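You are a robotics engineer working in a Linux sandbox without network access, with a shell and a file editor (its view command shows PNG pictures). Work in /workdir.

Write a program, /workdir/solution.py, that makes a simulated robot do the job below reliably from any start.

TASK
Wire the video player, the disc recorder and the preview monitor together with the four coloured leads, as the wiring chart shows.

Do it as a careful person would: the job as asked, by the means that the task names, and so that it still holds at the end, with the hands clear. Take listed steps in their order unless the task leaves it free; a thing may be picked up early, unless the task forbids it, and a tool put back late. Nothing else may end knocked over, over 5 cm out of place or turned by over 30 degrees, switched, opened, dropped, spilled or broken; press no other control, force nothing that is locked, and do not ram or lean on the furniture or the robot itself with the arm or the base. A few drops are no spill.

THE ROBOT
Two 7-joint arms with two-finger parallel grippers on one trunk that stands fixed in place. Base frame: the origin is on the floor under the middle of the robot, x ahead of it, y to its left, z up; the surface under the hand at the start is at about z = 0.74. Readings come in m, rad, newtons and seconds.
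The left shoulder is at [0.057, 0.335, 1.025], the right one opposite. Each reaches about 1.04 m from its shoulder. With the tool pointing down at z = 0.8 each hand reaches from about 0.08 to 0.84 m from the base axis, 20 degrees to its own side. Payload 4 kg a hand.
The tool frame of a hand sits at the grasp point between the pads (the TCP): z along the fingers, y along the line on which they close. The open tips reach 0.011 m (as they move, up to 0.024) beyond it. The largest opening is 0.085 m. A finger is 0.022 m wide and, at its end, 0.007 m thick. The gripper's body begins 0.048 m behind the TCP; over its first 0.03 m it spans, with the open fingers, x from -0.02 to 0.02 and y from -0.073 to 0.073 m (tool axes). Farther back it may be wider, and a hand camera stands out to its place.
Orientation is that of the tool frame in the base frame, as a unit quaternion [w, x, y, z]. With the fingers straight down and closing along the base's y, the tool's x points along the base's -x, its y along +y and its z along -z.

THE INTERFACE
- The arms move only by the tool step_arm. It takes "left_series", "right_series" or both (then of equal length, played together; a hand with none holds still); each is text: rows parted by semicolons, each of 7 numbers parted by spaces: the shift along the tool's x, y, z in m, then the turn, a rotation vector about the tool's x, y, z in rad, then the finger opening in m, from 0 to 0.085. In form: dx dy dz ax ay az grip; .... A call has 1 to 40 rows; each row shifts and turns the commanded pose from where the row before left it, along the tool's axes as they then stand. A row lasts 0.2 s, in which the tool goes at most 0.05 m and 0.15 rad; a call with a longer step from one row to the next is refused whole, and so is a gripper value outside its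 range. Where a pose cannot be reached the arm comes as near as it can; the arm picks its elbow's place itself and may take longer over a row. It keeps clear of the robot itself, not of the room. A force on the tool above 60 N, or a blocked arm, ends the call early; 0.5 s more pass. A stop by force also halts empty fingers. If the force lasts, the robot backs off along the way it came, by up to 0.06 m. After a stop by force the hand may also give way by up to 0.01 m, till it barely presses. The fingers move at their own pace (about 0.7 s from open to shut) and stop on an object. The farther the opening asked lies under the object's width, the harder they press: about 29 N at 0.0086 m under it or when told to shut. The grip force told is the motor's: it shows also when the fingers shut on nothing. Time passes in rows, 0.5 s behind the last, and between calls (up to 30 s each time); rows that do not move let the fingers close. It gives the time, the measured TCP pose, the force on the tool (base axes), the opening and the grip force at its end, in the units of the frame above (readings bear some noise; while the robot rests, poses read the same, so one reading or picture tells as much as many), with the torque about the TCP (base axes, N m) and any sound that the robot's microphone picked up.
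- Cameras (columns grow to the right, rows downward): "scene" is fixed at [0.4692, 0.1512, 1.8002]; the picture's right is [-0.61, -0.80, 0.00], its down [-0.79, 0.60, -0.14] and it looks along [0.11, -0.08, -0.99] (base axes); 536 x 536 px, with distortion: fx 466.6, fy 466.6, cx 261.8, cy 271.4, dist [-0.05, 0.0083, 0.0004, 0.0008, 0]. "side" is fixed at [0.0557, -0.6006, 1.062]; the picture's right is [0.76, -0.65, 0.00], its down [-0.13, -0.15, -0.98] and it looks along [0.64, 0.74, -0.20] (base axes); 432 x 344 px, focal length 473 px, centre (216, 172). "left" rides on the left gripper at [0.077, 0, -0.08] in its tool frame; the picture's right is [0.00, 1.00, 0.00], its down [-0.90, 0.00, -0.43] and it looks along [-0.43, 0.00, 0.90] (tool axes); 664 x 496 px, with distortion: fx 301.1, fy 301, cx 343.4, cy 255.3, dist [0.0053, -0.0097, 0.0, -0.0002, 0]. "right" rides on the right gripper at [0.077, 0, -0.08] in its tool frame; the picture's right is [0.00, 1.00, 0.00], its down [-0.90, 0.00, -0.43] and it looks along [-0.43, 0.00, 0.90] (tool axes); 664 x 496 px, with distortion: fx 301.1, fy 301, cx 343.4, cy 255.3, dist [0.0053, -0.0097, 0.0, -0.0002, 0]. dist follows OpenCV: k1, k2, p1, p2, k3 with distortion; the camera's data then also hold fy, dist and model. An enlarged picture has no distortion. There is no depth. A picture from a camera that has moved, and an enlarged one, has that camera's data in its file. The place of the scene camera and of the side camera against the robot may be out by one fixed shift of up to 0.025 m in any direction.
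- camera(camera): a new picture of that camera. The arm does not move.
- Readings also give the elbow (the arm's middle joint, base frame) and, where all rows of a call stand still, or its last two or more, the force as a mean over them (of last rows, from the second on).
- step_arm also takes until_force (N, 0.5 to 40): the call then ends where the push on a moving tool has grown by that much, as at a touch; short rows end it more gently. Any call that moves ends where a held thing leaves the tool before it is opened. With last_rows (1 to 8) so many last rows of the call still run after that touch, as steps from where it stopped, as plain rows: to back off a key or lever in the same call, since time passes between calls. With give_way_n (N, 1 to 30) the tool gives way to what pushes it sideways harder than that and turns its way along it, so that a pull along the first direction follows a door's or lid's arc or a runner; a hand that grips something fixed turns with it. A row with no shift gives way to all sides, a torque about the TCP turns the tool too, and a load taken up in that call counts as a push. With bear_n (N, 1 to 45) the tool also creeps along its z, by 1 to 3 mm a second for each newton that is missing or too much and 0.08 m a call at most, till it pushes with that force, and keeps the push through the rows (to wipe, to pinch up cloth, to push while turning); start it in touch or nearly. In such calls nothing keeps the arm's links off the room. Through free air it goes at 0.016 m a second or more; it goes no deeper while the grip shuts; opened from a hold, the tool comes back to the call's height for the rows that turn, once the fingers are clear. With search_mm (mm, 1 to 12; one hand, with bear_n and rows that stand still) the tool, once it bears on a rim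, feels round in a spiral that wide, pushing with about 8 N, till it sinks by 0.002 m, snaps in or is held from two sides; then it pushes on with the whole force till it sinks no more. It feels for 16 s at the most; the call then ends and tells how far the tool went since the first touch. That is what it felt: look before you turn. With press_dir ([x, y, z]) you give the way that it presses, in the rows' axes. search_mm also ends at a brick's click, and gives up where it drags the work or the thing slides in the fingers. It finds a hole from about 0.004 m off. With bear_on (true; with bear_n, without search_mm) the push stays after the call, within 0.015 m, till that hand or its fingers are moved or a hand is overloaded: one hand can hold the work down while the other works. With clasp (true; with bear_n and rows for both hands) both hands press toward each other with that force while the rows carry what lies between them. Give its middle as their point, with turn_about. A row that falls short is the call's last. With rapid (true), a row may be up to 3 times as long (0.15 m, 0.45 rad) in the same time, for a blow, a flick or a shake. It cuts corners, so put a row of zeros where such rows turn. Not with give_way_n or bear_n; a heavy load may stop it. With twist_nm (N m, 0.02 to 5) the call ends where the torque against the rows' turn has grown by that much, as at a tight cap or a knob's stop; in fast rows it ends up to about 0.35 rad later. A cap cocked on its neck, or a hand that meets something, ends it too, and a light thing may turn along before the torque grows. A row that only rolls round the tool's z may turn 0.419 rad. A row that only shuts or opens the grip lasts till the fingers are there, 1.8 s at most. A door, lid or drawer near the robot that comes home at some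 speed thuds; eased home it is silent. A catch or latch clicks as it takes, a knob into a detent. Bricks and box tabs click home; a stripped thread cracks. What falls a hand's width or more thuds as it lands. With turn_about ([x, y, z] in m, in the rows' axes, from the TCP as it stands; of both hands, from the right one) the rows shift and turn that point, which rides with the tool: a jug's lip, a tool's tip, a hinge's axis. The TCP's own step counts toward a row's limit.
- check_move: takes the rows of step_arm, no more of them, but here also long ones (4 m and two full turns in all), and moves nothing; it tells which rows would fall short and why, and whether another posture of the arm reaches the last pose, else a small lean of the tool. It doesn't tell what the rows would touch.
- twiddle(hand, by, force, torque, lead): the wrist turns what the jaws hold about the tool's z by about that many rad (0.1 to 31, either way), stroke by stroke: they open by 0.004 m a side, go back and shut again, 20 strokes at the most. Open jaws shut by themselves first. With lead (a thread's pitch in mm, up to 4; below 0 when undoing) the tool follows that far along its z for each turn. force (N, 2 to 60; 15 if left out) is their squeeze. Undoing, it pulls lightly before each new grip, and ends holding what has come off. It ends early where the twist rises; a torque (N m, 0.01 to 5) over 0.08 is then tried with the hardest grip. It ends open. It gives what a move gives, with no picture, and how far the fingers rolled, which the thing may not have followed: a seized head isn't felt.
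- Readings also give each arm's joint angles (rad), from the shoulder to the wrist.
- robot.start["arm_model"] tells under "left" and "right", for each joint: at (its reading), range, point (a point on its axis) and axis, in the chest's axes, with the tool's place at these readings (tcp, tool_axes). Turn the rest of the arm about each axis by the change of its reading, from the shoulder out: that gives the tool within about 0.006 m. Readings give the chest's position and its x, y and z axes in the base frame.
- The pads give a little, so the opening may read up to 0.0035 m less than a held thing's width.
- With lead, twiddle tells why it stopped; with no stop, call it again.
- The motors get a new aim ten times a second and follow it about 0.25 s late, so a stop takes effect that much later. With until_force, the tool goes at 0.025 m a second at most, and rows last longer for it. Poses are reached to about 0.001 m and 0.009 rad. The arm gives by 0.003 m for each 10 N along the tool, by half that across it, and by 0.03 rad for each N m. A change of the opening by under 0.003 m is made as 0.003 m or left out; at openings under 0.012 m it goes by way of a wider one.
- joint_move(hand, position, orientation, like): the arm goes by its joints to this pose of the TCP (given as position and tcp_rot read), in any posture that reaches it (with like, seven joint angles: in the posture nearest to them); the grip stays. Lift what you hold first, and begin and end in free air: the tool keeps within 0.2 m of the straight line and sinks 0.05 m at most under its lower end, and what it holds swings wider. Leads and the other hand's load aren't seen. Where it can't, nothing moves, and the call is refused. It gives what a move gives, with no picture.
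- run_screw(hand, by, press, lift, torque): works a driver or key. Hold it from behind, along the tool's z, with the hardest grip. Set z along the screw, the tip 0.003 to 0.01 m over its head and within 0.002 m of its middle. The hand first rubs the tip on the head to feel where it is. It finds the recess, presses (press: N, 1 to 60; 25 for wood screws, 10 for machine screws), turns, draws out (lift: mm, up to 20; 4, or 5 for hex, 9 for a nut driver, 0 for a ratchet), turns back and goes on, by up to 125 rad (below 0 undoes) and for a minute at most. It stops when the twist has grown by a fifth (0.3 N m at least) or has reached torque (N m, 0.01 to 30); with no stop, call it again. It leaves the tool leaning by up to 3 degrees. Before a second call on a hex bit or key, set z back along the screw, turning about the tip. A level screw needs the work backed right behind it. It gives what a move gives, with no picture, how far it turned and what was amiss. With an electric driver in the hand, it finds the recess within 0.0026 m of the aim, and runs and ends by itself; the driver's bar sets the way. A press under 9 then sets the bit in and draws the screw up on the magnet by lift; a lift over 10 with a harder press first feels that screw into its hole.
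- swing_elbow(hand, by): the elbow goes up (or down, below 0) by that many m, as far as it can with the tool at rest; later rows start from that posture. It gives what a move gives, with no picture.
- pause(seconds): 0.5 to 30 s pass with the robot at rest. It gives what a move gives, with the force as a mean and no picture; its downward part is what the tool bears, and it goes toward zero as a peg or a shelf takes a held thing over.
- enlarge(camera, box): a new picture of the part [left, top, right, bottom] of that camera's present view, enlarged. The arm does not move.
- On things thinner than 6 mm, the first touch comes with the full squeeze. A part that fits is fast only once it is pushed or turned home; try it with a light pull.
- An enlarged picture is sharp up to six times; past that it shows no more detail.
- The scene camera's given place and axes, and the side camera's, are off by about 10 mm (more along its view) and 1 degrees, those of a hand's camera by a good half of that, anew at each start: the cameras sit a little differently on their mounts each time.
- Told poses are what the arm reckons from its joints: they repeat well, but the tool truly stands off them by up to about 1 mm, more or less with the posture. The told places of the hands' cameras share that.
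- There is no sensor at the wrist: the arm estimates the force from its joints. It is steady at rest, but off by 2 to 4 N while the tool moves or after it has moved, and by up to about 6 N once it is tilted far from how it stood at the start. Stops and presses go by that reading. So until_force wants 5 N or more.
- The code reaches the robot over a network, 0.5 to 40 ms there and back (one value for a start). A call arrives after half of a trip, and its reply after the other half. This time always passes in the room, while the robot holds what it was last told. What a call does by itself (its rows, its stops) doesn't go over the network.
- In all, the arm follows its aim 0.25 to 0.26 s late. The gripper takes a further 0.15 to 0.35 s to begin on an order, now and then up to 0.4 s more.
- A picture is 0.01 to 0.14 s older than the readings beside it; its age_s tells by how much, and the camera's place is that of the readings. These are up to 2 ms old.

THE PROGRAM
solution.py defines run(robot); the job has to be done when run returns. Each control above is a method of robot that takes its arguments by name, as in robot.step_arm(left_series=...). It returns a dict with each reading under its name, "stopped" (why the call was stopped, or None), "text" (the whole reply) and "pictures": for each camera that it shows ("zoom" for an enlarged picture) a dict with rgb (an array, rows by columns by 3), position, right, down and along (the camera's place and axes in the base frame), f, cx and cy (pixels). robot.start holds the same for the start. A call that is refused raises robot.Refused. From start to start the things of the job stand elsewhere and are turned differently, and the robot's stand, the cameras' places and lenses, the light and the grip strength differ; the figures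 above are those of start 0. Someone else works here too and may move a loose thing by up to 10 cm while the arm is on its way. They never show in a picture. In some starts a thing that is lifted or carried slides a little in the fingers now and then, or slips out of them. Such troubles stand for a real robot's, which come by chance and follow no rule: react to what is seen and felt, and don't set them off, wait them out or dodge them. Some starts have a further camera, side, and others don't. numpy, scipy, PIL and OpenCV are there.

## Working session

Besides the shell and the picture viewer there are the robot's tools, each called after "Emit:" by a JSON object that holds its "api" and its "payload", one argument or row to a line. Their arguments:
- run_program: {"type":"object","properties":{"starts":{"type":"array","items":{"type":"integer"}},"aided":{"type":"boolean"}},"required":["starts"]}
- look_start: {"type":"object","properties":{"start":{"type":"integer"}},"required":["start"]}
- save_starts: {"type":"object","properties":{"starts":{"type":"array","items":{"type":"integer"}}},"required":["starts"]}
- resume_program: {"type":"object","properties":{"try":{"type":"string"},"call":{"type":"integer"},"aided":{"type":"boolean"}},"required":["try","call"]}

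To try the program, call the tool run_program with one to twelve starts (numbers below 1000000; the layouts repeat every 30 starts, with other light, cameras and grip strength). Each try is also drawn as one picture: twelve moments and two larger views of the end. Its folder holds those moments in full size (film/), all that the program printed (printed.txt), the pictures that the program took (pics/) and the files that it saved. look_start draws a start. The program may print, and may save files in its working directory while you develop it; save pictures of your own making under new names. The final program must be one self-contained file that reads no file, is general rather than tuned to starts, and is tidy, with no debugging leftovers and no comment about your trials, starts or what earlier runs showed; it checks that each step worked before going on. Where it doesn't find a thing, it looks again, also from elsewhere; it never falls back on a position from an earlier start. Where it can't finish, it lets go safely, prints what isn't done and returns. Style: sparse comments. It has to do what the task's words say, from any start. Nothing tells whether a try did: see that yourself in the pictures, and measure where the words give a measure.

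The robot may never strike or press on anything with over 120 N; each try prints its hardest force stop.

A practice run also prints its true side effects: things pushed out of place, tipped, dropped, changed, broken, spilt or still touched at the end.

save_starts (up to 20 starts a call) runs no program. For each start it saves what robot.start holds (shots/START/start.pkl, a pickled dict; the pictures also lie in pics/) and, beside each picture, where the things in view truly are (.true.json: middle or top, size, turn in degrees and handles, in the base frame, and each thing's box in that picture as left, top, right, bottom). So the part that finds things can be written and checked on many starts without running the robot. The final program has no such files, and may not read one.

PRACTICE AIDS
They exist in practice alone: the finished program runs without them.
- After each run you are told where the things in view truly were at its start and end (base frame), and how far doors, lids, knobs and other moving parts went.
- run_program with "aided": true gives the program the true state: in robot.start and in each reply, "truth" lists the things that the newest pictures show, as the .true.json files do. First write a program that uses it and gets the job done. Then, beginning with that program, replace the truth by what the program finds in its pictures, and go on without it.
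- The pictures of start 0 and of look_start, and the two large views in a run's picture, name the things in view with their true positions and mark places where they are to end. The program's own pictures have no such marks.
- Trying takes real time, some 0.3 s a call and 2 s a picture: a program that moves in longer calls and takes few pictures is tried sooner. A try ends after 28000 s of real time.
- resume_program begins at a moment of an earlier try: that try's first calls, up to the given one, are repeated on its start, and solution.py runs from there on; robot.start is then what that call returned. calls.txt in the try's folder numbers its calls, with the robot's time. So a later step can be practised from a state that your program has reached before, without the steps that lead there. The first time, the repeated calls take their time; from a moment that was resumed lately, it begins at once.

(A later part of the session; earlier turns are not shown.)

View /workdir/dev/v.png

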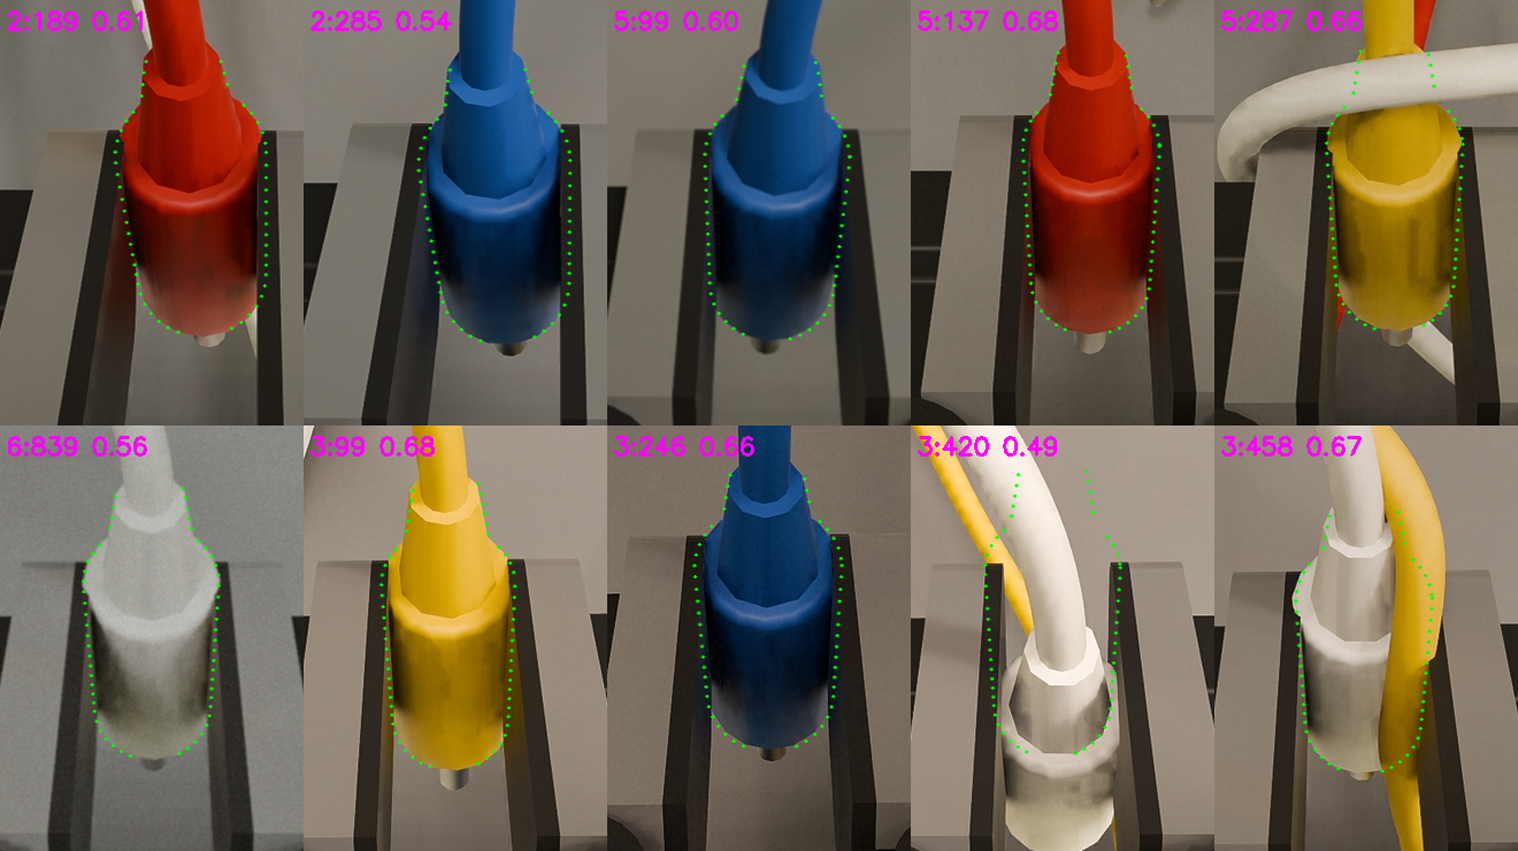

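```bash
cd /workdir && wc -l src/*.py && cat src/a_base.py
```

```text
  250 src/a_base.py
  150 src/b_units.py
  203 src/c_plugs.py
  225 src/d_plan.py
  410 src/e_job.py
 1238 total
"""Wire the video player, the disc recorder and the preview monitor with four phono leads."""
from dataclasses import dataclass
from functools import cached_property
from itertools import product

import cv2
import numpy as np
from scipy.ndimage import gaussian_filter, map_coordinates
from scipy.optimize import least_squares
from scipy.spatial.transform import Rotation

# The wiring chart: lead -> its two sockets as (unit, group, ring colour).
WIRING = {
    "yellow": (("player", "out", "yellow"), ("recorder", "in", "yellow")),
    "white": (("player", "out", "white"), ("recorder", "in", "white")),
    "red": (("player", "out", "red"), ("recorder", "in", "red")),
    "blue": (("recorder", "out", "yellow"), ("monitor", "in", "yellow")),
}

# Width, depth, height of each unit, and its sockets' places to the left of its middle.
SIZES = {"player": (0.36, 0.23, 0.092), "recorder": (0.31, 0.22, 0.078), "monitor": (0.19, 0.24, 0.18)}
SOCKETS = {
    "player": {("in", "yellow"): 0.100, ("in", "white"): 0.064, ("in", "red"): 0.028,
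               ("out", "yellow"): -0.040, ("out", "white"): -0.076, ("out", "red"): -0.112},
    "recorder": {("in", "yellow"): 0.125, ("in", "white"): 0.089, ("in", "red"): 0.053,
                 ("out", "yellow"): -0.019, ("out", "white"): -0.055, ("out", "red"): -0.091},
    "monitor": {("in", "yellow"): 0.050, ("out", "yellow"): -0.030},
}
TABLE_Z = 0.74
SOCKET_Z = TABLE_Z + 0.040
RING_RADIUS = 0.00868

UP = np.array([0.0, 0.0, 1.0])
POSTURE = [-0.5, 0.7, -1.0, 1.6, 0.6, 1.3, 2.4]


class Setback(Exception):
    """A step did not work out."""


def turn(vector):
    return Rotation.from_rotvec(vector).as_matrix()


def heading(yaw):
    return np.array([np.cos(yaw), np.sin(yaw), 0.0])


def leftward(yaw):
    return heading(yaw + np.pi / 2)


def wrap(angle):
    return (angle + np.pi) % (2 * np.pi) - np.pi


def unit_vector(v):
    return v / np.linalg.norm(v, axis=-1, keepdims=True)


def tool_axes(yaw, tilt):
    """Fingers down and tipped forward by tilt, the camera trailing behind them."""
    ahead = heading(yaw)
    return np.column_stack([-np.cos(tilt) * ahead - np.sin(tilt) * UP, leftward(yaw),
                            np.sin(tilt) * ahead - np.cos(tilt) * UP])


def told_camera(picture):
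    axes = np.column_stack([picture["right"], picture["down"], picture["along"]])
    return np.asarray(picture["position"], float), Rotation.from_matrix(axes).as_matrix()


@dataclass
class Pose:
    position: np.ndarray
    yaw: float
    tilt: float

    @cached_property
    def axes(self):
        return tool_axes(self.yaw, self.tilt)

    def shifted(self, by):
        return Pose(self.position + by, self.yaw, self.tilt)

    @staticmethod
    def placing(tool_point, target, yaw, tilt):
        return Pose(target - tool_axes(yaw, tilt) @ tool_point, yaw, tilt)


class View:
    """An undistorted picture of a hand camera, with the camera's mounting error taken out."""

    def __init__(self, picture, arm):
        self.rgb = picture["rgb"]
        self.f, self.centre = picture["f"], np.array([picture["cx"], picture["cy"]])
        self.told = told_camera(picture)
        self.tool_axes = self.told[1] @ arm.camera_axes.T
        self.tool_position = self.told[0] - self.tool_axes @ arm.camera_position
        self.remount(arm.mount_error)

    def remount(self, error):
        self.origin = self.told[0] + self.told[1] @ error[3:]
        self.axes = self.told[1] @ turn(error[:3])

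    def project(self, points):
        q = (points - self.origin) @ self.axes
        return self.centre + self.f * q[..., :2] / np.maximum(q[..., 2:], 1e-3)

    def on_plane(self, pixels, point, normal):
        xy = (pixels - self.centre) / self.f
        rays = np.concatenate([xy, np.ones_like(xy[..., :1])], -1) @ self.axes.T
        return self.origin + rays * ((point - self.origin) @ normal / (rays @ normal))[..., None]

    def pixel_size(self, point):
        return (point - self.origin) @ self.axes[:, 2] / self.f


class Arm:
    def __init__(self, robot, side):
        self.robot, self.side = robot, side
        self.sign = 1 if side == "left" else -1
        self.state = dict(robot.start)
        self.grip = 0.085
        self.aim = self.measured()
        picture = robot.start["pictures"][side]
        position, axes = told_camera(picture)
        self.camera_position = self.aim[1].T @ (position - self.aim[0])
        self.camera_axes = self.aim[1].T @ axes
        self.f, self.centre = picture["f"], np.array([picture["cx"], picture["cy"]])
        self.size = np.array(picture["rgb"].shape[1::-1])
        self.mount_error = np.zeros(6)
        self.parked = False
        self.heard = ""
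        self.shoulder = robot.start["chest position"] + np.array(robot.start["arm_model"][side]["point"][1])

    def reading(self, name):
        return np.array(self.state[f"{self.side}_{name}"], float)

    def measured(self):
        w, x, y, z = self.reading("tcp_rot")
        return self.reading("position"), Rotation.from_quat([x, y, z, w]).as_matrix()

    @property
    def pose(self):
        position, axes = self.aim
        yaw = self.unwound(np.arctan2(-axes[0, 1], axes[1, 1]))
        return Pose(position.copy(), yaw, np.arctan2(axes[:, 2] @ heading(yaw), -axes[2, 2]))

    def unwound(self, yaw):
        """The same heading, within the turn that this wrist can make."""
        return self.sign * (wrap(self.sign * yaw - np.pi / 2) + np.pi / 2)

    def strain(self, pose):
        """Zero for a comfortable pose, and above one where it is hardly in reach."""
        reach = pose.position - 0.31 * pose.axes[:, 2] - self.shoulder
        stretch = np.linalg.norm(reach)
        twist = self.sign * (self.unwound(pose.yaw) - np.arctan2(reach[1], reach[0]))
        return max(0, (stretch - 0.63) / 0.09, (0.38 - stretch) / 0.06, (-0.4 - twist) / 0.7, (twist - 2.2) / 0.8) ** 2

    def path(self, poses, stride, swing=0.12, start=None):
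        last = start or self.pose
        for pose in poses:
            shift, tilt = pose.position - last.position, pose.tilt - last.tilt
            yaw = self.unwound(pose.yaw) - self.unwound(last.yaw)
            count = max(1, int(np.ceil(max(np.linalg.norm(shift) / stride, np.hypot(yaw, tilt) / swing) - 1e-6)))
            for part in np.arange(1, count + 1) / count:
                yield Pose(last.position + part * shift, last.yaw + part * yaw, last.tilt + part * tilt)
            last = pose

    def series(self, poses, stride, swing=0.12):
        (position, axes), rows = self.aim, []
        for pose in self.path(poses, stride, swing):
            shift, turned = axes.T @ (pose.position - position), Rotation.from_matrix(axes.T @ pose.axes).as_rotvec()
            position, axes = pose.position, pose.axes
            rows.append((" ".join(f"{v:.6f}" for v in (*shift, *turned, self.grip)), position, axes))
        return rows

    def reaches(self, poses):
        rows = self.series(poses, stride=0.5, swing=0.8)
        try:
            reply = self.robot.check_move(**{f"{self.side}_series": "; ".join(row[0] for row in rows)})
        except self.robot.Refused:
            return False
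        return "fall short" not in reply["text"]

    def step(self, series, **options):
        reply = self.robot.step_arm(**{f"{self.side}_series": series}, **options)
        self.state.update(reply)
        self.heard += "".join(line for line in reply["text"].splitlines() if line.startswith("heard"))
        return reply

    def move(self, *poses, stride=0.04, slack=0.006, **options):
        """Goes through the poses; gives the reason if the move was stopped or ended more than slack short."""
        rows = self.series(poses, stride)
        self.parked = False
        for first in range(0, len(rows), 40):
            part = rows[first:first + 40]
            reply = self.step("; ".join(row[0] for row in part), **options)
            position, axes = self.measured()
            self.aim = part[-1][1:]
            if reply["stopped"] or np.linalg.norm(position - self.aim[0]) > slack:
                self.aim = position, axes
                return reply["stopped"] or "fell short"
        return None

    def go(self, *poses, **options):
        stopped = self.move(*poses, **options)
        if stopped:
            raise Setback(f"the {self.side} hand was stopped: {stopped}")

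    def set_grip(self, width):
        self.grip = width
        self.step(f"0 0 0 0 0 0 {width:.4f}")
        return float(self.reading("grip_width"))

    def take_posture(self, pose):
        """Goes to the pose by the joints, with the elbow up and out."""
        x, y, z, w = Rotation.from_matrix(pose.axes).as_quat()
        try:
            self.state.update(self.robot.joint_move(hand=self.side, position=pose.position.tolist(),
                                                    orientation=[w, x, y, z], like=POSTURE))
        except self.robot.Refused:
            return False
        arrived = np.linalg.norm(self.measured()[0] - pose.position) < 0.004
        self.aim = (pose.position.copy(), pose.axes) if arrived else self.measured()
        return arrived

    def facing(self, target, yaw, tilt, distance, rise=0.0):
        """The pose from which the camera sees the target, rise rad off its axis away from the fingers."""
        sight = self.camera_axes @ [0, -np.sin(rise), np.cos(rise)]
        return Pose.placing(self.camera_position + distance * sight, target, yaw, tilt)

    def picture(self, box):
        reply = self.robot.enlarge(camera=self.side, box=[int(v) for v in box])
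        return View(reply["pictures"]["zoom"], self)

    def look_at(self, points, margin):
        """An enlarged picture that holds the points, with so many metres round them."""
        position, axes = self.measured()
        told = axes @ self.camera_axes
        origin = position + axes @ self.camera_position + told @ self.mount_error[3:]
        q = (np.atleast_2d(points) - origin) @ told @ turn(self.mount_error[:3])
        depth = np.maximum(q[:, 2:], 0.02)
        low = (self.centre + self.f * (q[:, :2] - margin) / depth).min(0)
        high = (self.centre + self.f * (q[:, :2] + margin) / depth).max(0)
        low, high = np.clip(low, 0, self.size), np.clip(high, 0, self.size)
        half = self.size / 2 * max(((high - low) / self.size).max(), 1 / 6)
        middle = np.clip((low + high) / 2, half, self.size - half)
        return self.picture(np.round([*middle - half, *middle + half]))
```

```bash
cd /workdir && cat src/b_units.py
```

```text
@dataclass
class Ring:
    kind: tuple
    pixel: np.ndarray
    edge: np.ndarray
    view: View


@dataclass
class Unit:
    """A unit, by the middle of its socket panel at socket height and the way the plugs go in."""
    name: str
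    origin: np.ndarray
    yaw: float

    def socket(self, kind):
        return self.origin + SOCKETS[self.name][kind] * leftward(self.yaw)

    def sockets(self):
        return np.array([self.socket(kind) for kind in SOCKETS[self.name]])

    def corners(self, margin=0.0):
        width, depth, height = SIZES[self.name]
        return np.array([self.origin + a * heading(self.yaw) + b * leftward(self.yaw) + (c + TABLE_Z - SOCKET_Z) * UP
                         for a in (-margin, depth + margin) for b in (-width / 2 - margin, width / 2 + margin)
                         for c in (0, height + margin)])

    def distance(self, points):
        width, depth, height = SIZES[self.name]
        local = (points - self.origin) @ turn(UP * self.yaw) - [depth / 2, 0, height / 2 + TABLE_Z - SOCKET_Z]
        return np.linalg.norm(np.maximum(np.abs(local) - np.array([depth, width, height]) / 2, 0), axis=-1)


def sample(image, pixels):
    return map_coordinates(image, [pixels[..., 1], pixels[..., 0]], order=1, mode="nearest")


def find_rings(view):
    """The sockets' coloured rings: bright ellipses with a dark hole, outlined in black."""
    rgb = cv2.GaussianBlur(view.rgb.astype(np.float32), (0, 0), 0.6)
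    value = rgb.max(2)
    layers = [value > level for level in (70, 90, 110, 130, 150, 170, 190)]
    layers += [rgb[..., 0] - rgb[..., 2] > level for level in (50, 80)]
    rings = []
    for layer in layers:
        contours, tree = cv2.findContours(layer.astype(np.uint8), cv2.RETR_CCOMP, cv2.CHAIN_APPROX_NONE)
        for index, contour in enumerate(contours):
            if len(contour) < 36 or tree[0][index][3] >= 0:
                continue
            pixel, spans, angle = cv2.fitEllipse(contour)
            pixel, spans = np.array(pixel), np.array(spans) + 1
            if not 0.3 * spans[1] < spans[0] or spans[1] > 200:
                continue
            if any(np.linalg.norm(pixel - ring.pixel) < spans[0] / 2 for ring in rings):
                continue
            frame = turn(UP * np.radians(angle))[:2, :2] * spans / 2
            radii = np.linalg.norm((contour[:, 0] - pixel) @ np.linalg.inv(frame).T, axis=1)
            if radii.std() > 0.015 + 0.7 / spans[0]:
                continue
            around = np.linspace(0, 2 * np.pi, 40, endpoint=False)
            spokes = np.column_stack([np.cos(around), np.sin(around)]) @ frame.T
            r, g, b = (np.median(sample(rgb[..., c], pixel + 0.62 * spokes)) for c in range(3))
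            inner = np.sort(sample(value, pixel + 0.5 * spokes))[4]
            if sample(value, pixel + 0.06 * spokes).mean() > 0.6 * r or inner < 0.75 * max(r, g) or r < 0.85 * g:
                continue
            colour = "white" if b > 0.72 * r else "yellow" if g > 0.55 * r else "red"
            ground = np.median(sample(value, pixel + 1.3 * spokes))
            steps = np.linspace(0.75, 1.15, 81)
            slope = np.gradient(sample(value, pixel + spokes[:, None] * steps[:, None]), axis=1)
            slope = cv2.GaussianBlur(slope, (0, 1), 250 / spans[1])
            edge = pixel + spokes * steps[slope.argmin(1), None]
            rings.append(Ring(("out" if ground > 0.65 * r else "in", colour), pixel, edge, view))
    return rings


def ring_place(ring):
    """Where a ring is, if at a socket's height it has a socket's size."""
    place = ring.view.on_plane(ring.pixel, UP * SOCKET_Z, UP)
    span = np.linalg.norm(ring.edge[:20] - ring.edge[20:], axis=1).max()
    radius = span / 2 * ring.view.pixel_size(place)
    return place if 0.8 < radius / RING_RADIUS < 1.35 else None


def arrange_units(sightings):
    """Matches sighted sockets, each (kind, place, viewpoint), with the units' patterns."""
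    matches = []
    for name, pattern in SOCKETS.items():
        for kind_a, a, viewpoint in sightings:
            for kind_b, b, _ in sightings:
                span = pattern.get(kind_a, -1) - pattern.get(kind_b, 1)
                if span < 0.07 or abs(np.linalg.norm(a - b) / span - 1) > 0.08:
                    continue
                yaw = np.arctan2(b[0] - a[0], a[1] - b[1])
                unit = Unit(name, (a + b - (pattern[kind_a] + pattern[kind_b]) * leftward(yaw)) / 2, yaw)
                found = {kind for kind, place, _ in sightings
                         if kind in pattern and np.linalg.norm(place - unit.socket(kind)) < 0.012}
                if len(found) >= min(4, len(pattern)) and (a - viewpoint) @ heading(yaw) > 0:
                    matches.append((len(found) + span, unit))
    panels = []
    for _, unit in sorted(matches, key=lambda match: -match[0]):
        if all(np.linalg.norm(unit.origin - other.origin) > 0.18 for other in panels):
            panels.append(unit)
    monitors = [unit for unit in panels if unit.name == "monitor"]
    decks = [unit for unit in panels if unit.name != "monitor"]
    if len(monitors) != 1 or len(decks) != 2:
        return None
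    # The two decks have much the same panel; the recorder is the one next to the monitor.
    decks.sort(key=lambda unit: np.linalg.norm(unit.origin - monitors[0].origin))
    units = {"monitor": monitors[0]}
    for name, deck in zip(("recorder", "player"), decks):
        shift = np.mean(list(SOCKETS[deck.name].values())) - np.mean(list(SOCKETS[name].values()))
        units[name] = Unit(name, deck.origin + shift * leftward(deck.yaw), deck.yaw)
    return units


def rings_of(unit, view, tolerance=0.03):
    """The rings in the view that lie where the unit's sockets are expected."""
    rings = []
    for ring in find_rings(view):
        place = ring_place(ring)
        if place is not None and ring.kind in SOCKETS[unit.name]:
            if np.linalg.norm(place - unit.socket(ring.kind)) < tolerance:
                rings.append(ring)
    return rings


def fit_unit(unit, rings, mount_error=None):
    """Fits the unit's pose to the rings' edges, and the camera's mount too if one is given."""
    views = {id(ring.view): ring.view for ring in rings}.values()

    def unpack(x):
        return Unit(unit.name, np.array([*unit.origin[:2] + x[:2], SOCKET_Z + x[2]]), unit.yaw + x[3])

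    def misses(x):
        trial = unpack(x)
        for view in views if mount_error is not None else ():
            view.remount(x[5:])
        edges = [ring.view.on_plane(ring.edge, trial.origin, heading(trial.yaw)) - trial.socket(ring.kind)
                 for ring in rings]
        return np.linalg.norm(np.concatenate(edges), axis=1) - RING_RADIUS - x[4]

    spread = np.array([0.05, 0.05, 0.002, 0.012, 0.00001])
    start = np.zeros(5)
    if mount_error is not None:
        spread = np.array([0.05, 0.05, 0.0001, 0.1, 0.00003] + [0.01] * 3 + [0.006] * 3)
        start = np.r_[start, mount_error]
    fit = least_squares(lambda x: np.r_[np.arcsinh(misses(x) / 0.0005), x / spread], start, x_scale=spread)
    return unpack(fit.x), fit.x[5:], np.median(np.abs(misses(fit.x)))
```

```bash
cd /workdir && cat src/c_plugs.py
```

```text
# A plug's convex parts, each as circles (place along the axis, radius).
BOOT = ((-0.027, 0.00292), (-0.0147, 0.0044))
BODY = ((-0.0147, 0.00584), (-0.014, 0.00618), (0.011, 0.00618), (0.013, 0.00516))
PIN = ((0.013, 0.0016), (0.027, 0.0016))
CORD = ((-0.040, 0.0022), (-0.027, 0.0022))
PLUG_RADIUS = 0.0061
TIP = 0.027
SEAT = 0.013


@dataclass
class Plug:
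    """A plug by its middle and its axes, of which the first runs towards the pin."""
    colour: str
    centre: np.ndarray
    axes: np.ndarray

    @property
    def yaw(self):
        return np.arctan2(self.axes[1, 0], self.axes[0, 0])

    def point(self, along):
        return self.centre + along * self.axes[:, 0]

    def moved(self, x):
        return Plug(self.colour, self.centre + self.axes @ x[:3], self.axes @ turn([0, x[3], x[4]]))

    def carried(self, position, axes):
        return Plug(self.colour, position + axes @ self.centre, axes @ self.axes)

    def relative_to(self, position, axes):
        return Plug(self.colour, axes.T @ (self.centre - position), axes.T @ self.axes)


def tint(rgb, colour):
    """A grey picture in which things of that colour are bright."""
    r, g, b = np.moveaxis(rgb.astype(np.float32), 2, 0)
    return {"yellow": np.minimum(r, g) - b, "red": r - g, "blue": b - r, "white": np.minimum(r, b)}[colour]


def outline(view, plug):
    """Points on the plug's outline in the view, in the plug's axes, and the outward normals in the picture."""
    around = np.linspace(0, 2 * np.pi, 48, endpoint=False)
    parts = []
    for part in (BOOT, BODY, PIN, CORD):
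        local = np.concatenate([np.column_stack([0 * around + s, r * np.cos(around), r * np.sin(around)])
                                for s, r in part])
        pixels = view.project(plug.centre + local @ plug.axes.T).astype(np.float32)
        hull = cv2.convexHull(pixels, returnPoints=False)[:, 0]
        parts.append((local[hull], pixels[hull]))
    spacing = 0.0005 / view.pixel_size(plug.centre)
    points, normals = [], []
    for local, pixels in parts[:2]:
        edges = np.roll(pixels, -1, 0) - pixels
        run = np.r_[0, np.cumsum(np.linalg.norm(edges, axis=1))]
        for place in np.arange(0, run[-1], spacing):
            i = np.searchsorted(run, place, side="right") - 1
            part = (place - run[i]) / (run[i + 1] - run[i])
            pixel = tuple(map(float, pixels[i] + part * edges[i]))
            if all(other is pixels or cv2.pointPolygonTest(other, pixel, True) < -spacing for _, other in parts):
                points.append(local[i] + part * (local[(i + 1) % len(local)] - local[i]))
                normals.append([edges[i, 1], -edges[i, 0]])
    return np.array(points), unit_vector(np.array(normals))


def plug_edges(view, plug, window, skip):
    """For points of the outline: their places on the plug, normals, the strongest edge near each, and its strength."""
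    size = view.pixel_size(plug.centre)
    local, normals = outline(view, plug)
    keep = (local[:, 0] < skip[0]) | (local[:, 0] > skip[1])
    local, normals = local[keep], normals[keep]
    steps = np.arange(-window, window, 0.00004) / size
    lines = view.project(plug.centre + local @ plug.axes.T)[:, None] + normals[:, None] * steps[:, None]
    rgb = np.dstack([sample(view.rgb[..., c].astype(np.float32), lines) for c in range(3)])
    rgb = gaussian_filter(rgb, (0.5, max(4, 0.8 * size / 0.00004), 0), order=(0, 1, 0), mode="nearest") * -10
    fall = np.maximum(tint(rgb, plug.colour), 0) + 0.4 * np.linalg.norm(rgb, axis=2)
    best = (fall * (1 - 0.4 * (steps * size / window) ** 2)).argmax(1)
    rows = np.arange(len(lines))
    return local, normals, lines[rows, best], np.clip(fall[rows, best] / max(8, 0.4 * np.median(fall.max(1))), 0, 1)


def fit_plug(view, plug, spread, skip=(1, 1), start=(0, 0, 0, 0, 0)):
    """Fits the outline, but for the stretch to skip, to the picture's edges.

    The spread tells how far shift (3), pitch and yaw may be off. Gives the plug and the share of its outline
    that was found, at the sides or at the ends if that is less.
    """
    size = view.pixel_size(plug.centre)
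    spread = np.r_[spread, 0.00015]
    x = np.r_[start, 0.0]
    for window in (0.003, 0.0015, 0.0008, 0.0008):
        trial = plug.moved(x)
        local, normals, edges, strength = plug_edges(view, trial, window, skip)
        ends = np.abs(normals @ unit_vector(view.project(trial.point(0.01)) - view.project(trial.centre))) > 0.5

        def misses(x):
            trial = plug.moved(x)
            return ((view.project(trial.centre + local @ trial.axes.T) - edges) * normals).sum(1) * size + x[5]

        slopes = np.column_stack([misses(x + step) - misses(x) for step in np.diag(spread) / 100]) * 100
        for _ in range(5):
            miss = misses(x)
            weights = strength * np.where(ends, 1, 0.3) / (1 + (4 * miss / window) ** 2) / 0.0004 ** 2
            x -= spread * np.linalg.solve(slopes.T * weights @ slopes + np.eye(6), slopes.T * weights @ miss + x / spread)
    found = (np.abs(misses(x)) < 0.00035) & (strength > 0.6)
    return plug.moved(x), min(found[side].sum() / max(side.sum(), 1) for side in (ends, ~ends))


def seat_gap(view, plug):
    """How far a plug stands out of its socket, by where along its axis the socket's ring is seen."""
    value = cv2.GaussianBlur(view.rgb.max(2).astype(np.float32), (0, 0), 0.8)
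    around = np.radians(np.arange(-15, 196, 5))
    spokes = np.column_stack([np.cos(around), np.sin(around)]) @ plug.axes[:, 1:].T
    gaps = np.arange(-0.003, 0.014, 0.0001)
    centres = plug.point(SEAT + gaps[:, None, None])
    inner, outer = (sample(value, view.project(centres + (RING_RADIUS + r) * spokes)) for r in (-0.0004, 0.0004))
    return gaps[((inner - outer) / (inner + outer + 20)).mean(1).argmax()]


class Plan:
    """A view redrawn from above at a millimetre a pixel, with the leads told apart by colour."""

    def __init__(self, view, hidden):
        self.viewpoint = view.origin
        height, width = view.rgb.shape[:2]
        level = (TABLE_Z + PLUG_RADIUS) * UP
        frame = view.on_plane(np.array([[0, 0], [width, 0], [0, height], [width, height]]), level, UP)
        self.corner = np.maximum(frame.min(0), view.origin - 0.5)
        columns, rows = (1000 * (np.minimum(frame.max(0), view.origin + 0.5) - self.corner))[:2].astype(int)
        pixels = view.project(self.place(np.dstack(np.meshgrid(range(columns), range(rows))))).astype(np.float32)
        clear = np.ones((height, width), np.uint8)
        for solid in hidden:
            cv2.fillConvexPoly(clear, cv2.convexHull(view.project(solid).clip(-9999, 9999).astype(np.int32)), 0)
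        self.seen = cv2.remap(clear, pixels, None, cv2.INTER_NEAREST) > 0
        blur = max(0.5, 0.0004 / view.pixel_size(frame.mean(0)))
        rgb = cv2.remap(cv2.GaussianBlur(view.rgb, (0, 0), blur), pixels, None, cv2.INTER_LINEAR).astype(np.float32)
        rgb /= np.maximum(np.median(rgb[self.seen], axis=0), 1) if self.seen.any() else 255
        rgb[~self.seen] = 1
        r, g, b = np.moveaxis(rgb, 2, 0)
        value, grey = rgb.max(2), rgb.min(2)
        vivid = (grey < 0.75 * value) & (value > 0.6)
        ground = cv2.dilate(cv2.medianBlur(np.clip(grey * 120, 0, 255).astype(np.uint8), 61), np.ones((31, 31))) / 120
        kinds = {"blue": vivid & (b == value), "red": vivid & (r == value) & (g < 0.62 * r),
                 "yellow": vivid & (b == grey) & (g >= 0.62 * r), "white": ~vivid & (grey > 1.08 * ground)}
        self.masks = {}
        for colour, kind in kinds.items():
            strength = tint(rgb, colour) - (0.9 * ground if colour == "white" else 0)
            mask = kind & (strength > 0.5 * cv2.dilate(strength.astype(np.float32), np.ones((7, 7))))
            _, labels, stats, _ = cv2.connectedComponentsWithStats(mask.astype(np.uint8))
            self.masks[colour] = (mask & (stats[labels, cv2.CC_STAT_AREA] > 50)).astype(np.uint8)
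        self.points = {colour: self.place(np.argwhere(mask)[::4, ::-1]) for colour, mask in self.masks.items()}

    def place(self, pixels):
        return self.corner + 0.001 * pixels @ np.eye(2, 3)

    def covers(self, colour, points):
        return sample(self.masks[colour].astype(np.float32), 1000 * (points - self.corner))

    def cord(self, plug):
        """Places along the plug's cord, a centimetre apart, each as a plug that points the same way round."""
        place, yaw, places = plug.point(BOOT[0][0]), plug.yaw, []
        bends = np.radians(sorted(range(-36, 37, 4), key=abs))
        for _ in range(10):
            ways = np.array([heading(yaw + bend) for bend in bends])
            cover = self.covers(plug.colour, place - np.arange(0.004, 0.025, 0.002)[:, None, None] * ways).mean(0)
            if cover.max() < 0.3:
                break
            yaw += np.average(bends, weights=cover > 0.9 * cover.max())
            place = place - 0.01 * heading(yaw)
            places.append(Plug(plug.colour, place, turn(UP * yaw)))
        return places

    def plugs(self, colour):
        """The plugs of that colour, as (match, plug), the best first."""
        along, across = (v.ravel() for v in np.mgrid[-33:24:2, -10:11:2])
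        body = (np.abs(along + 1) < 13) & (np.abs(across) < 5)
        tail = (along < -15) & (across == 0)
        ahead = (along > 16) & (np.abs(across) > 1) & (np.abs(across) < 7)
        beside = (along < 12) & (np.abs(across) > np.where(along < -19, 5, 9))
        regions = np.array([region / region.sum() for region in (body, tail, ahead, beside)]).T
        yaws = np.radians(np.arange(0, 360, 5))
        pattern = np.array([np.column_stack([along, across]) @ turn(UP * yaw)[:2, :2].T for yaw in yaws])
        mask = self.masks[colour]
        unknown = np.maximum.reduce([~self.seen, *self.masks.values()])
        field = np.where(mask, 1, 0.4 * unknown).astype(np.float32)
        depth = cv2.distanceTransform(mask, cv2.DIST_L2, 5)
        spots = np.argwhere((depth > 3.9) & (depth < 11) & (depth > cv2.dilate(depth, np.ones((5, 5))) - 0.7))[:, ::-1]
        spots = spots[::1 + len(spots) // 1000]
        filled = np.array([sample(field, spot + pattern) @ regions for spot in spots]).reshape(-1, len(yaws), 4)
        matches = filled[..., 0] * np.sqrt(filled[..., 1]) * (1 - filled[..., 2]) * (1 - filled[..., 3])
        return distinct([(row.max(), Plug(colour, self.place(spot), turn(UP * yaws[row.argmax()])))
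                         for spot, row in zip(spots, matches) if row.max() > 0.64])


def distinct(entries):
    """Of entries that begin with a match and a plug, the best for each place."""
    found = []
    for entry in sorted(entries, key=lambda entry: -entry[0]):
        if all(np.linalg.norm(entry[1].centre - other[1].centre) > 0.022 for other in found):
            found.append(entry)
    return found
```

```bash
cd /workdir && cat src/d_plan.py
```

```text
# The nearly shut hand as balls (x, y, z, radius) in the tool frame.
HAND = np.array([(0, 0, -0.10, 0.04), (0, 0, -0.15, 0.047), (0, 0, -0.20, 0.047), (0, 0, -0.26, 0.05),
                 (0.085, 0, -0.095, 0.024)]
                + [(x, side * y, z, radius) for side in (1, -1) for x, y, z, radius in (
                    (0, 0.010, 0.012, 0.011), (0, 0.018, -0.015, 0.015), (0, 0.034, -0.05, 0.02),
                    (-0.046, 0.01, -0.097, 0.015), (0.06, 0.03, -0.155, 0.025))])
PAD_CORNER = np.array([0.011, 0.0, 0.0237])
OPENING = 0.022
HOVER = 0.07
CORD_SPAN = 0.33


@dataclass
class Sighting:
    plug: Plug
    plan: Plan


@dataclass
class Move:
    """Takes a plug, or its cord, and brings it into a socket or to a better place on the table."""
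    cost: float
    arm: Arm
    plug: Plug
    grasp: Pose
    release: Pose
    socket: tuple = None
    by_cord: bool = False

    @property
    def kind(self):
        return self.arm.side, self.socket, self.by_cord


def grasp_of(plug, tilt, backwards=False, rise=0.0015):
    """The pose that holds the plug's rear half, so that the fingers stay short of the panel."""
    yaw = plug.yaw + np.pi * backwards
    corner = plug.centre - (0.010 if backwards else 0.012) * heading(yaw)
    corner[2] += rise - PLUG_RADIUS
    return Pose.placing(PAD_CORNER, corner, yaw, tilt)


def carrying(grasp, plug, goal):
    """The pose in which the plug, taken with that grasp, lies at the goal."""
    held = grasp.axes.T @ (plug.centre - grasp.position)
    return Pose.placing(held, goal.centre, grasp.yaw + goal.yaw - plug.yaw, grasp.tilt)


def clutter(plug, plans, own_width=0.0095):
    """How much of other cords lies where the fingers come down; from 1 on they would meet one."""
    total = 0.0
    for plan in plans:
        for colour, points in plan.points.items():
            along, across = ((points - plug.centre) @ plug.axes[:, :2]).T
            near = (np.abs(across) > own_width) | (colour != plug.colour)
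            under = near & (np.abs(along + 0.009) < 0.009) & (np.abs(across) < 0.019)
            beside = near & (np.abs(along + 0.004) < 0.018) & (np.abs(across) < 0.022)
            across_it = near & (np.abs(along + 0.004) < 0.018) & (np.abs(across) < 0.004)
            total += under.sum() / 4 + beside.sum() / 60 + across_it.sum() / 5
    return min(total, 2.0)


class Bench:
    """What is known of the units and the plugs, and the choice of the next move."""

    def __init__(self, arms):
        self.arms = arms
        self.units = {}
        self.seated = {}
        self.tried = []

    def open_sockets(self, colour):
        return [socket for socket in WIRING[colour] if socket not in self.seated]

    def seat(self, socket, colour):
        unit = self.units[socket[0]]
        return Plug(colour, unit.socket(socket[1:]) - SEAT * heading(unit.yaw), turn(UP * unit.yaw))

    def hidden(self):
        """The solids that hide the table or could be taken for loose plugs."""
        solids = [unit.corners(0.008) for unit in self.units.values()]
        box = np.array([(a, b, c) for a in (-0.03, 0.013) for b in (-0.011, 0.011) for c in (-0.01, 0.01)])
        for socket, colour in self.seated.items():
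            plug = self.seat(socket, colour)
            solids.append(plug.centre + box @ plug.axes.T)
        return solids

    def clearance(self, pose):
        centres = pose.position + HAND[:, :3] @ pose.axes.T
        gaps = [unit.distance(centres) for unit in self.units.values()]
        for socket, colour in self.seated.items():
            axis = self.seat(socket, colour).point(np.array([[0.005], [-0.01], [-0.025]]))
            gaps.append(np.linalg.norm(centres[:, None] - axis, axis=2).min(1) - PLUG_RADIUS)
        return (np.array(gaps) - HAND[:, 3]).min() if gaps else 1.0

    def route(self, arm, goal, start=None):
        """Waypoints to the goal, as low as keeps the hand off the leads and the units."""
        start = start or arm.pose
        margin = min(0.02, self.clearance(start), self.clearance(goal)) - 0.002
        for height in TABLE_Z + np.array([0.09, 0.13, 0.18, 0.24]):
            poses = [end.shifted(UP * max(0, height - end.position[2])) for end in (start, goal)] + [goal]
            if all(self.clearance(pose) > margin for pose in arm.path(poses, 0.03, 0.25, start)):
                break
        return poses

    def look_pose(self, seat_pose, socket, side=1):
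        """Above and a little beside the socket, from where the camera sees it past the plug in the hand."""
        unit = self.units[socket[0]]
        side *= np.sign(np.mean(list(SOCKETS[unit.name].values())) - SOCKETS[unit.name][socket[1:]])
        return seat_pose.shifted(0.065 * UP - 0.04 * heading(unit.yaw) + side * 0.022 * leftward(unit.yaw))

    def effort(self, arm, *poses):
        """What it costs the arm to take these poses; infinite if the hand would touch something."""
        strain = max(arm.strain(pose) for pose in poses)
        if strain > 1.6:
            return np.inf
        gap = min(self.clearance(pose) for pose in poses)
        return np.inf if gap < 0.003 else 0.5 * strain + (strain > 1) + 100 * max(0, 0.006 - gap)

    def insertions(self, plug, socket):
        seat = self.seat(socket, plug.colour)
        for tilt in np.radians([22, 28]):
            grasp = grasp_of(plug, tilt)
            release = carrying(grasp, plug, seat)
            for arm in self.arms:
                cost = self.effort(arm, grasp, grasp.shifted(HOVER * UP), release) + 0.1 * tilt
                if cost < np.inf:
                    yield Move(cost + np.linalg.norm(seat.centre - plug.centre), arm, plug, grasp, release, socket)

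    def anchor_distance(self, colour, point):
        """How far the point is from the lead's seated end, if it has one."""
        return max((np.linalg.norm(self.seat(socket, colour).point(-TIP) - point)
                    for socket in WIRING[colour] if socket in self.seated), default=0.0)

    def prospect(self, plug, socket, plans):
        """How bad a place on the table is for a plug that is to go into the socket."""
        room = min(unit.distance(plug.centre) for unit in self.units.values())
        if not 0.07 < room < 0.21 or self.anchor_distance(plug.colour, plug.point(-TIP)) > CORD_SPAN:
            return np.inf
        others = [points for plan in plans for colour, points in plan.points.items() if colour != plug.colour]
        space = np.linalg.norm(np.concatenate(others) - plug.centre, axis=1).min(initial=0.045)
        distance = np.linalg.norm(self.seat(socket, plug.colour).centre - plug.centre)
        return 60 * (0.045 - space) + min((move.cost for move in self.insertions(plug, socket)), default=2 + 5 * distance)

    def relays(self, plug, socket, plans):
        """Ways to lay the plug down where it can be taken better."""
        seat, goals = self.seat(socket, plug.colour), []
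        for back, aside, bend in product((0.10, 0.14, 0.18), np.arange(-0.28, 0.29, 0.04), (0, 0.8, -0.8, 1.6, -1.6)):
            goal = seat.moved(np.array([-back, aside, TABLE_Z + PLUG_RADIUS - SOCKET_Z, 0, bend]))
            goals.append((self.prospect(goal, socket, plans) + 0.2 * abs(bend), goal))
        for arm, backwards, tilt in product(self.arms, (False, True), np.radians([5, 22])):
            grasp = grasp_of(plug, tilt, backwards)
            effort = self.effort(arm, grasp, grasp.shifted(HOVER * UP)) + 0.2 * backwards
            moves = []
            for cost, goal in goals:
                if cost + effort < np.inf:
                    release = carrying(grasp, plug, goal).shifted(0.003 * UP)
                    moves.append(Move(cost + effort + self.effort(arm, release), arm, plug, grasp, release))
            yield from sorted(moves, key=lambda move: move.cost)[:2]

    def drags(self, sighting, socket, plans):
        """Ways to draw the plug into the open by its cord."""
        plug, moves = sighting.plug, []
        for place in sighting.plan.cord(plug)[1::2]:
            trail = np.linalg.norm(place.centre - plug.centre)
            cost = 2 * clutter(place, [sighting.plan], 0.006) + 5 * trail
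            grasps = [(self.effort(arm, grasp, grasp.shifted(HOVER * UP)), arm, grasp) for arm in self.arms
                      for grasp in (grasp_of(place, 0.05, backwards, 0.0) for backwards in (False, True))]
            effort, arm, grasp = min(grasps, key=lambda option: option[0])
            for length, bend in product((0.05, 0.09), (0, 0.6, -0.6, 1.2, -1.2)) if effort < np.inf else ():
                end = place.centre - length * heading(place.yaw + bend)
                way = unit_vector(plug.centre - end)
                axes = turn(UP * np.arctan2(way[1], way[0]))
                release = carrying(grasp, place, Plug(plug.colour, end + 0.005 * UP, axes))
                outcome = self.prospect(Plug(plug.colour, end + trail * way, axes), socket, plans)
                if self.anchor_distance(plug.colour, end) < CORD_SPAN - trail:
                    total = cost + effort + outcome + self.effort(arm, release)
                    moves.append(Move(total, arm, place, grasp, release, by_cord=True))
        return sorted(moves, key=lambda move: move.cost)[:6]

    def urgency(self, sighting, sightings):
        """Lower for plugs to take first: of a lead that is begun, or that will not come to lie on other plugs."""
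        colour = sighting.plug.colour
        if len(self.open_sockets(colour)) == 1:
            return 0.0
        ends = [self.seat(socket, colour).point(-0.08) - (SOCKET_Z - TABLE_Z) * UP for socket in WIRING[colour]]
        span, cost = np.linalg.norm(ends[0] - ends[1]), 3.0
        for other in sightings:
            if other.plug.colour != colour:
                cost += 0.4 * (sum(np.linalg.norm(other.plug.centre - end) for end in ends) < span + 0.09)
            elif other is not sighting:
                cost += 0.3 * clutter(other.plug, [other.plan])
        return cost

    def tangle(self, plug, socket, sightings):
        """A price for leading the cord across the lead's other plug, or for a loop that would stay in it."""
        seats = {end: self.seat(end, plug.colour).centre for end in WIRING[plug.colour]}
        outward = unit_vector(2 * seats[socket] - sum(seats.values()))
        for other in (sighting.plug for sighting in sightings):
            if other.colour == plug.colour and other is not plug:
                side = np.sign((plug.centre - other.centre) @ outward)
                lead = side * (seats[socket] - other.centre) @ outward
                return 1.0 * (side < 0) + np.interp(lead, (0.03, 0.09), (2.0, 0.0))
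        return 0.0

    def moves(self, sightings, plans, roundabout):
        """The moves on offer, the best first; roundabout adds those that only better a plug's place."""
        moves = []
        for sighting in sightings:
            plug = sighting.plug
            urgency, crowd = self.urgency(sighting, sightings), clutter(plug, [sighting.plan])
            tangles = {socket: self.tangle(plug, socket, sightings) for socket in self.open_sockets(plug.colour)}
            offers = [(move, tangles[socket]) for socket in tangles for move in self.insertions(plug, socket)]
            if roundabout:
                socket = min(tangles, key=tangles.get)
                offers += [(move, 0.7 + tangles[socket]) for move in self.relays(plug, socket, plans)]
                offers += [(move, 5.0) for move in self.drags(sighting, socket, plans)]
            for move, extra in offers:
                repeats = sum(1 if kind == move.kind else 0.5 for colour, centre, kind in self.tried
                              if colour == plug.colour and np.linalg.norm(centre - move.plug.centre) < 0.02)
                move.cost += urgency + extra + 2 * repeats + (0 if move.by_cord else crowd + 3.5 * (crowd >= 1))
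                moves.append(move)
        return sorted((move for move in moves if move.cost < np.inf), key=lambda move: move.cost)
```

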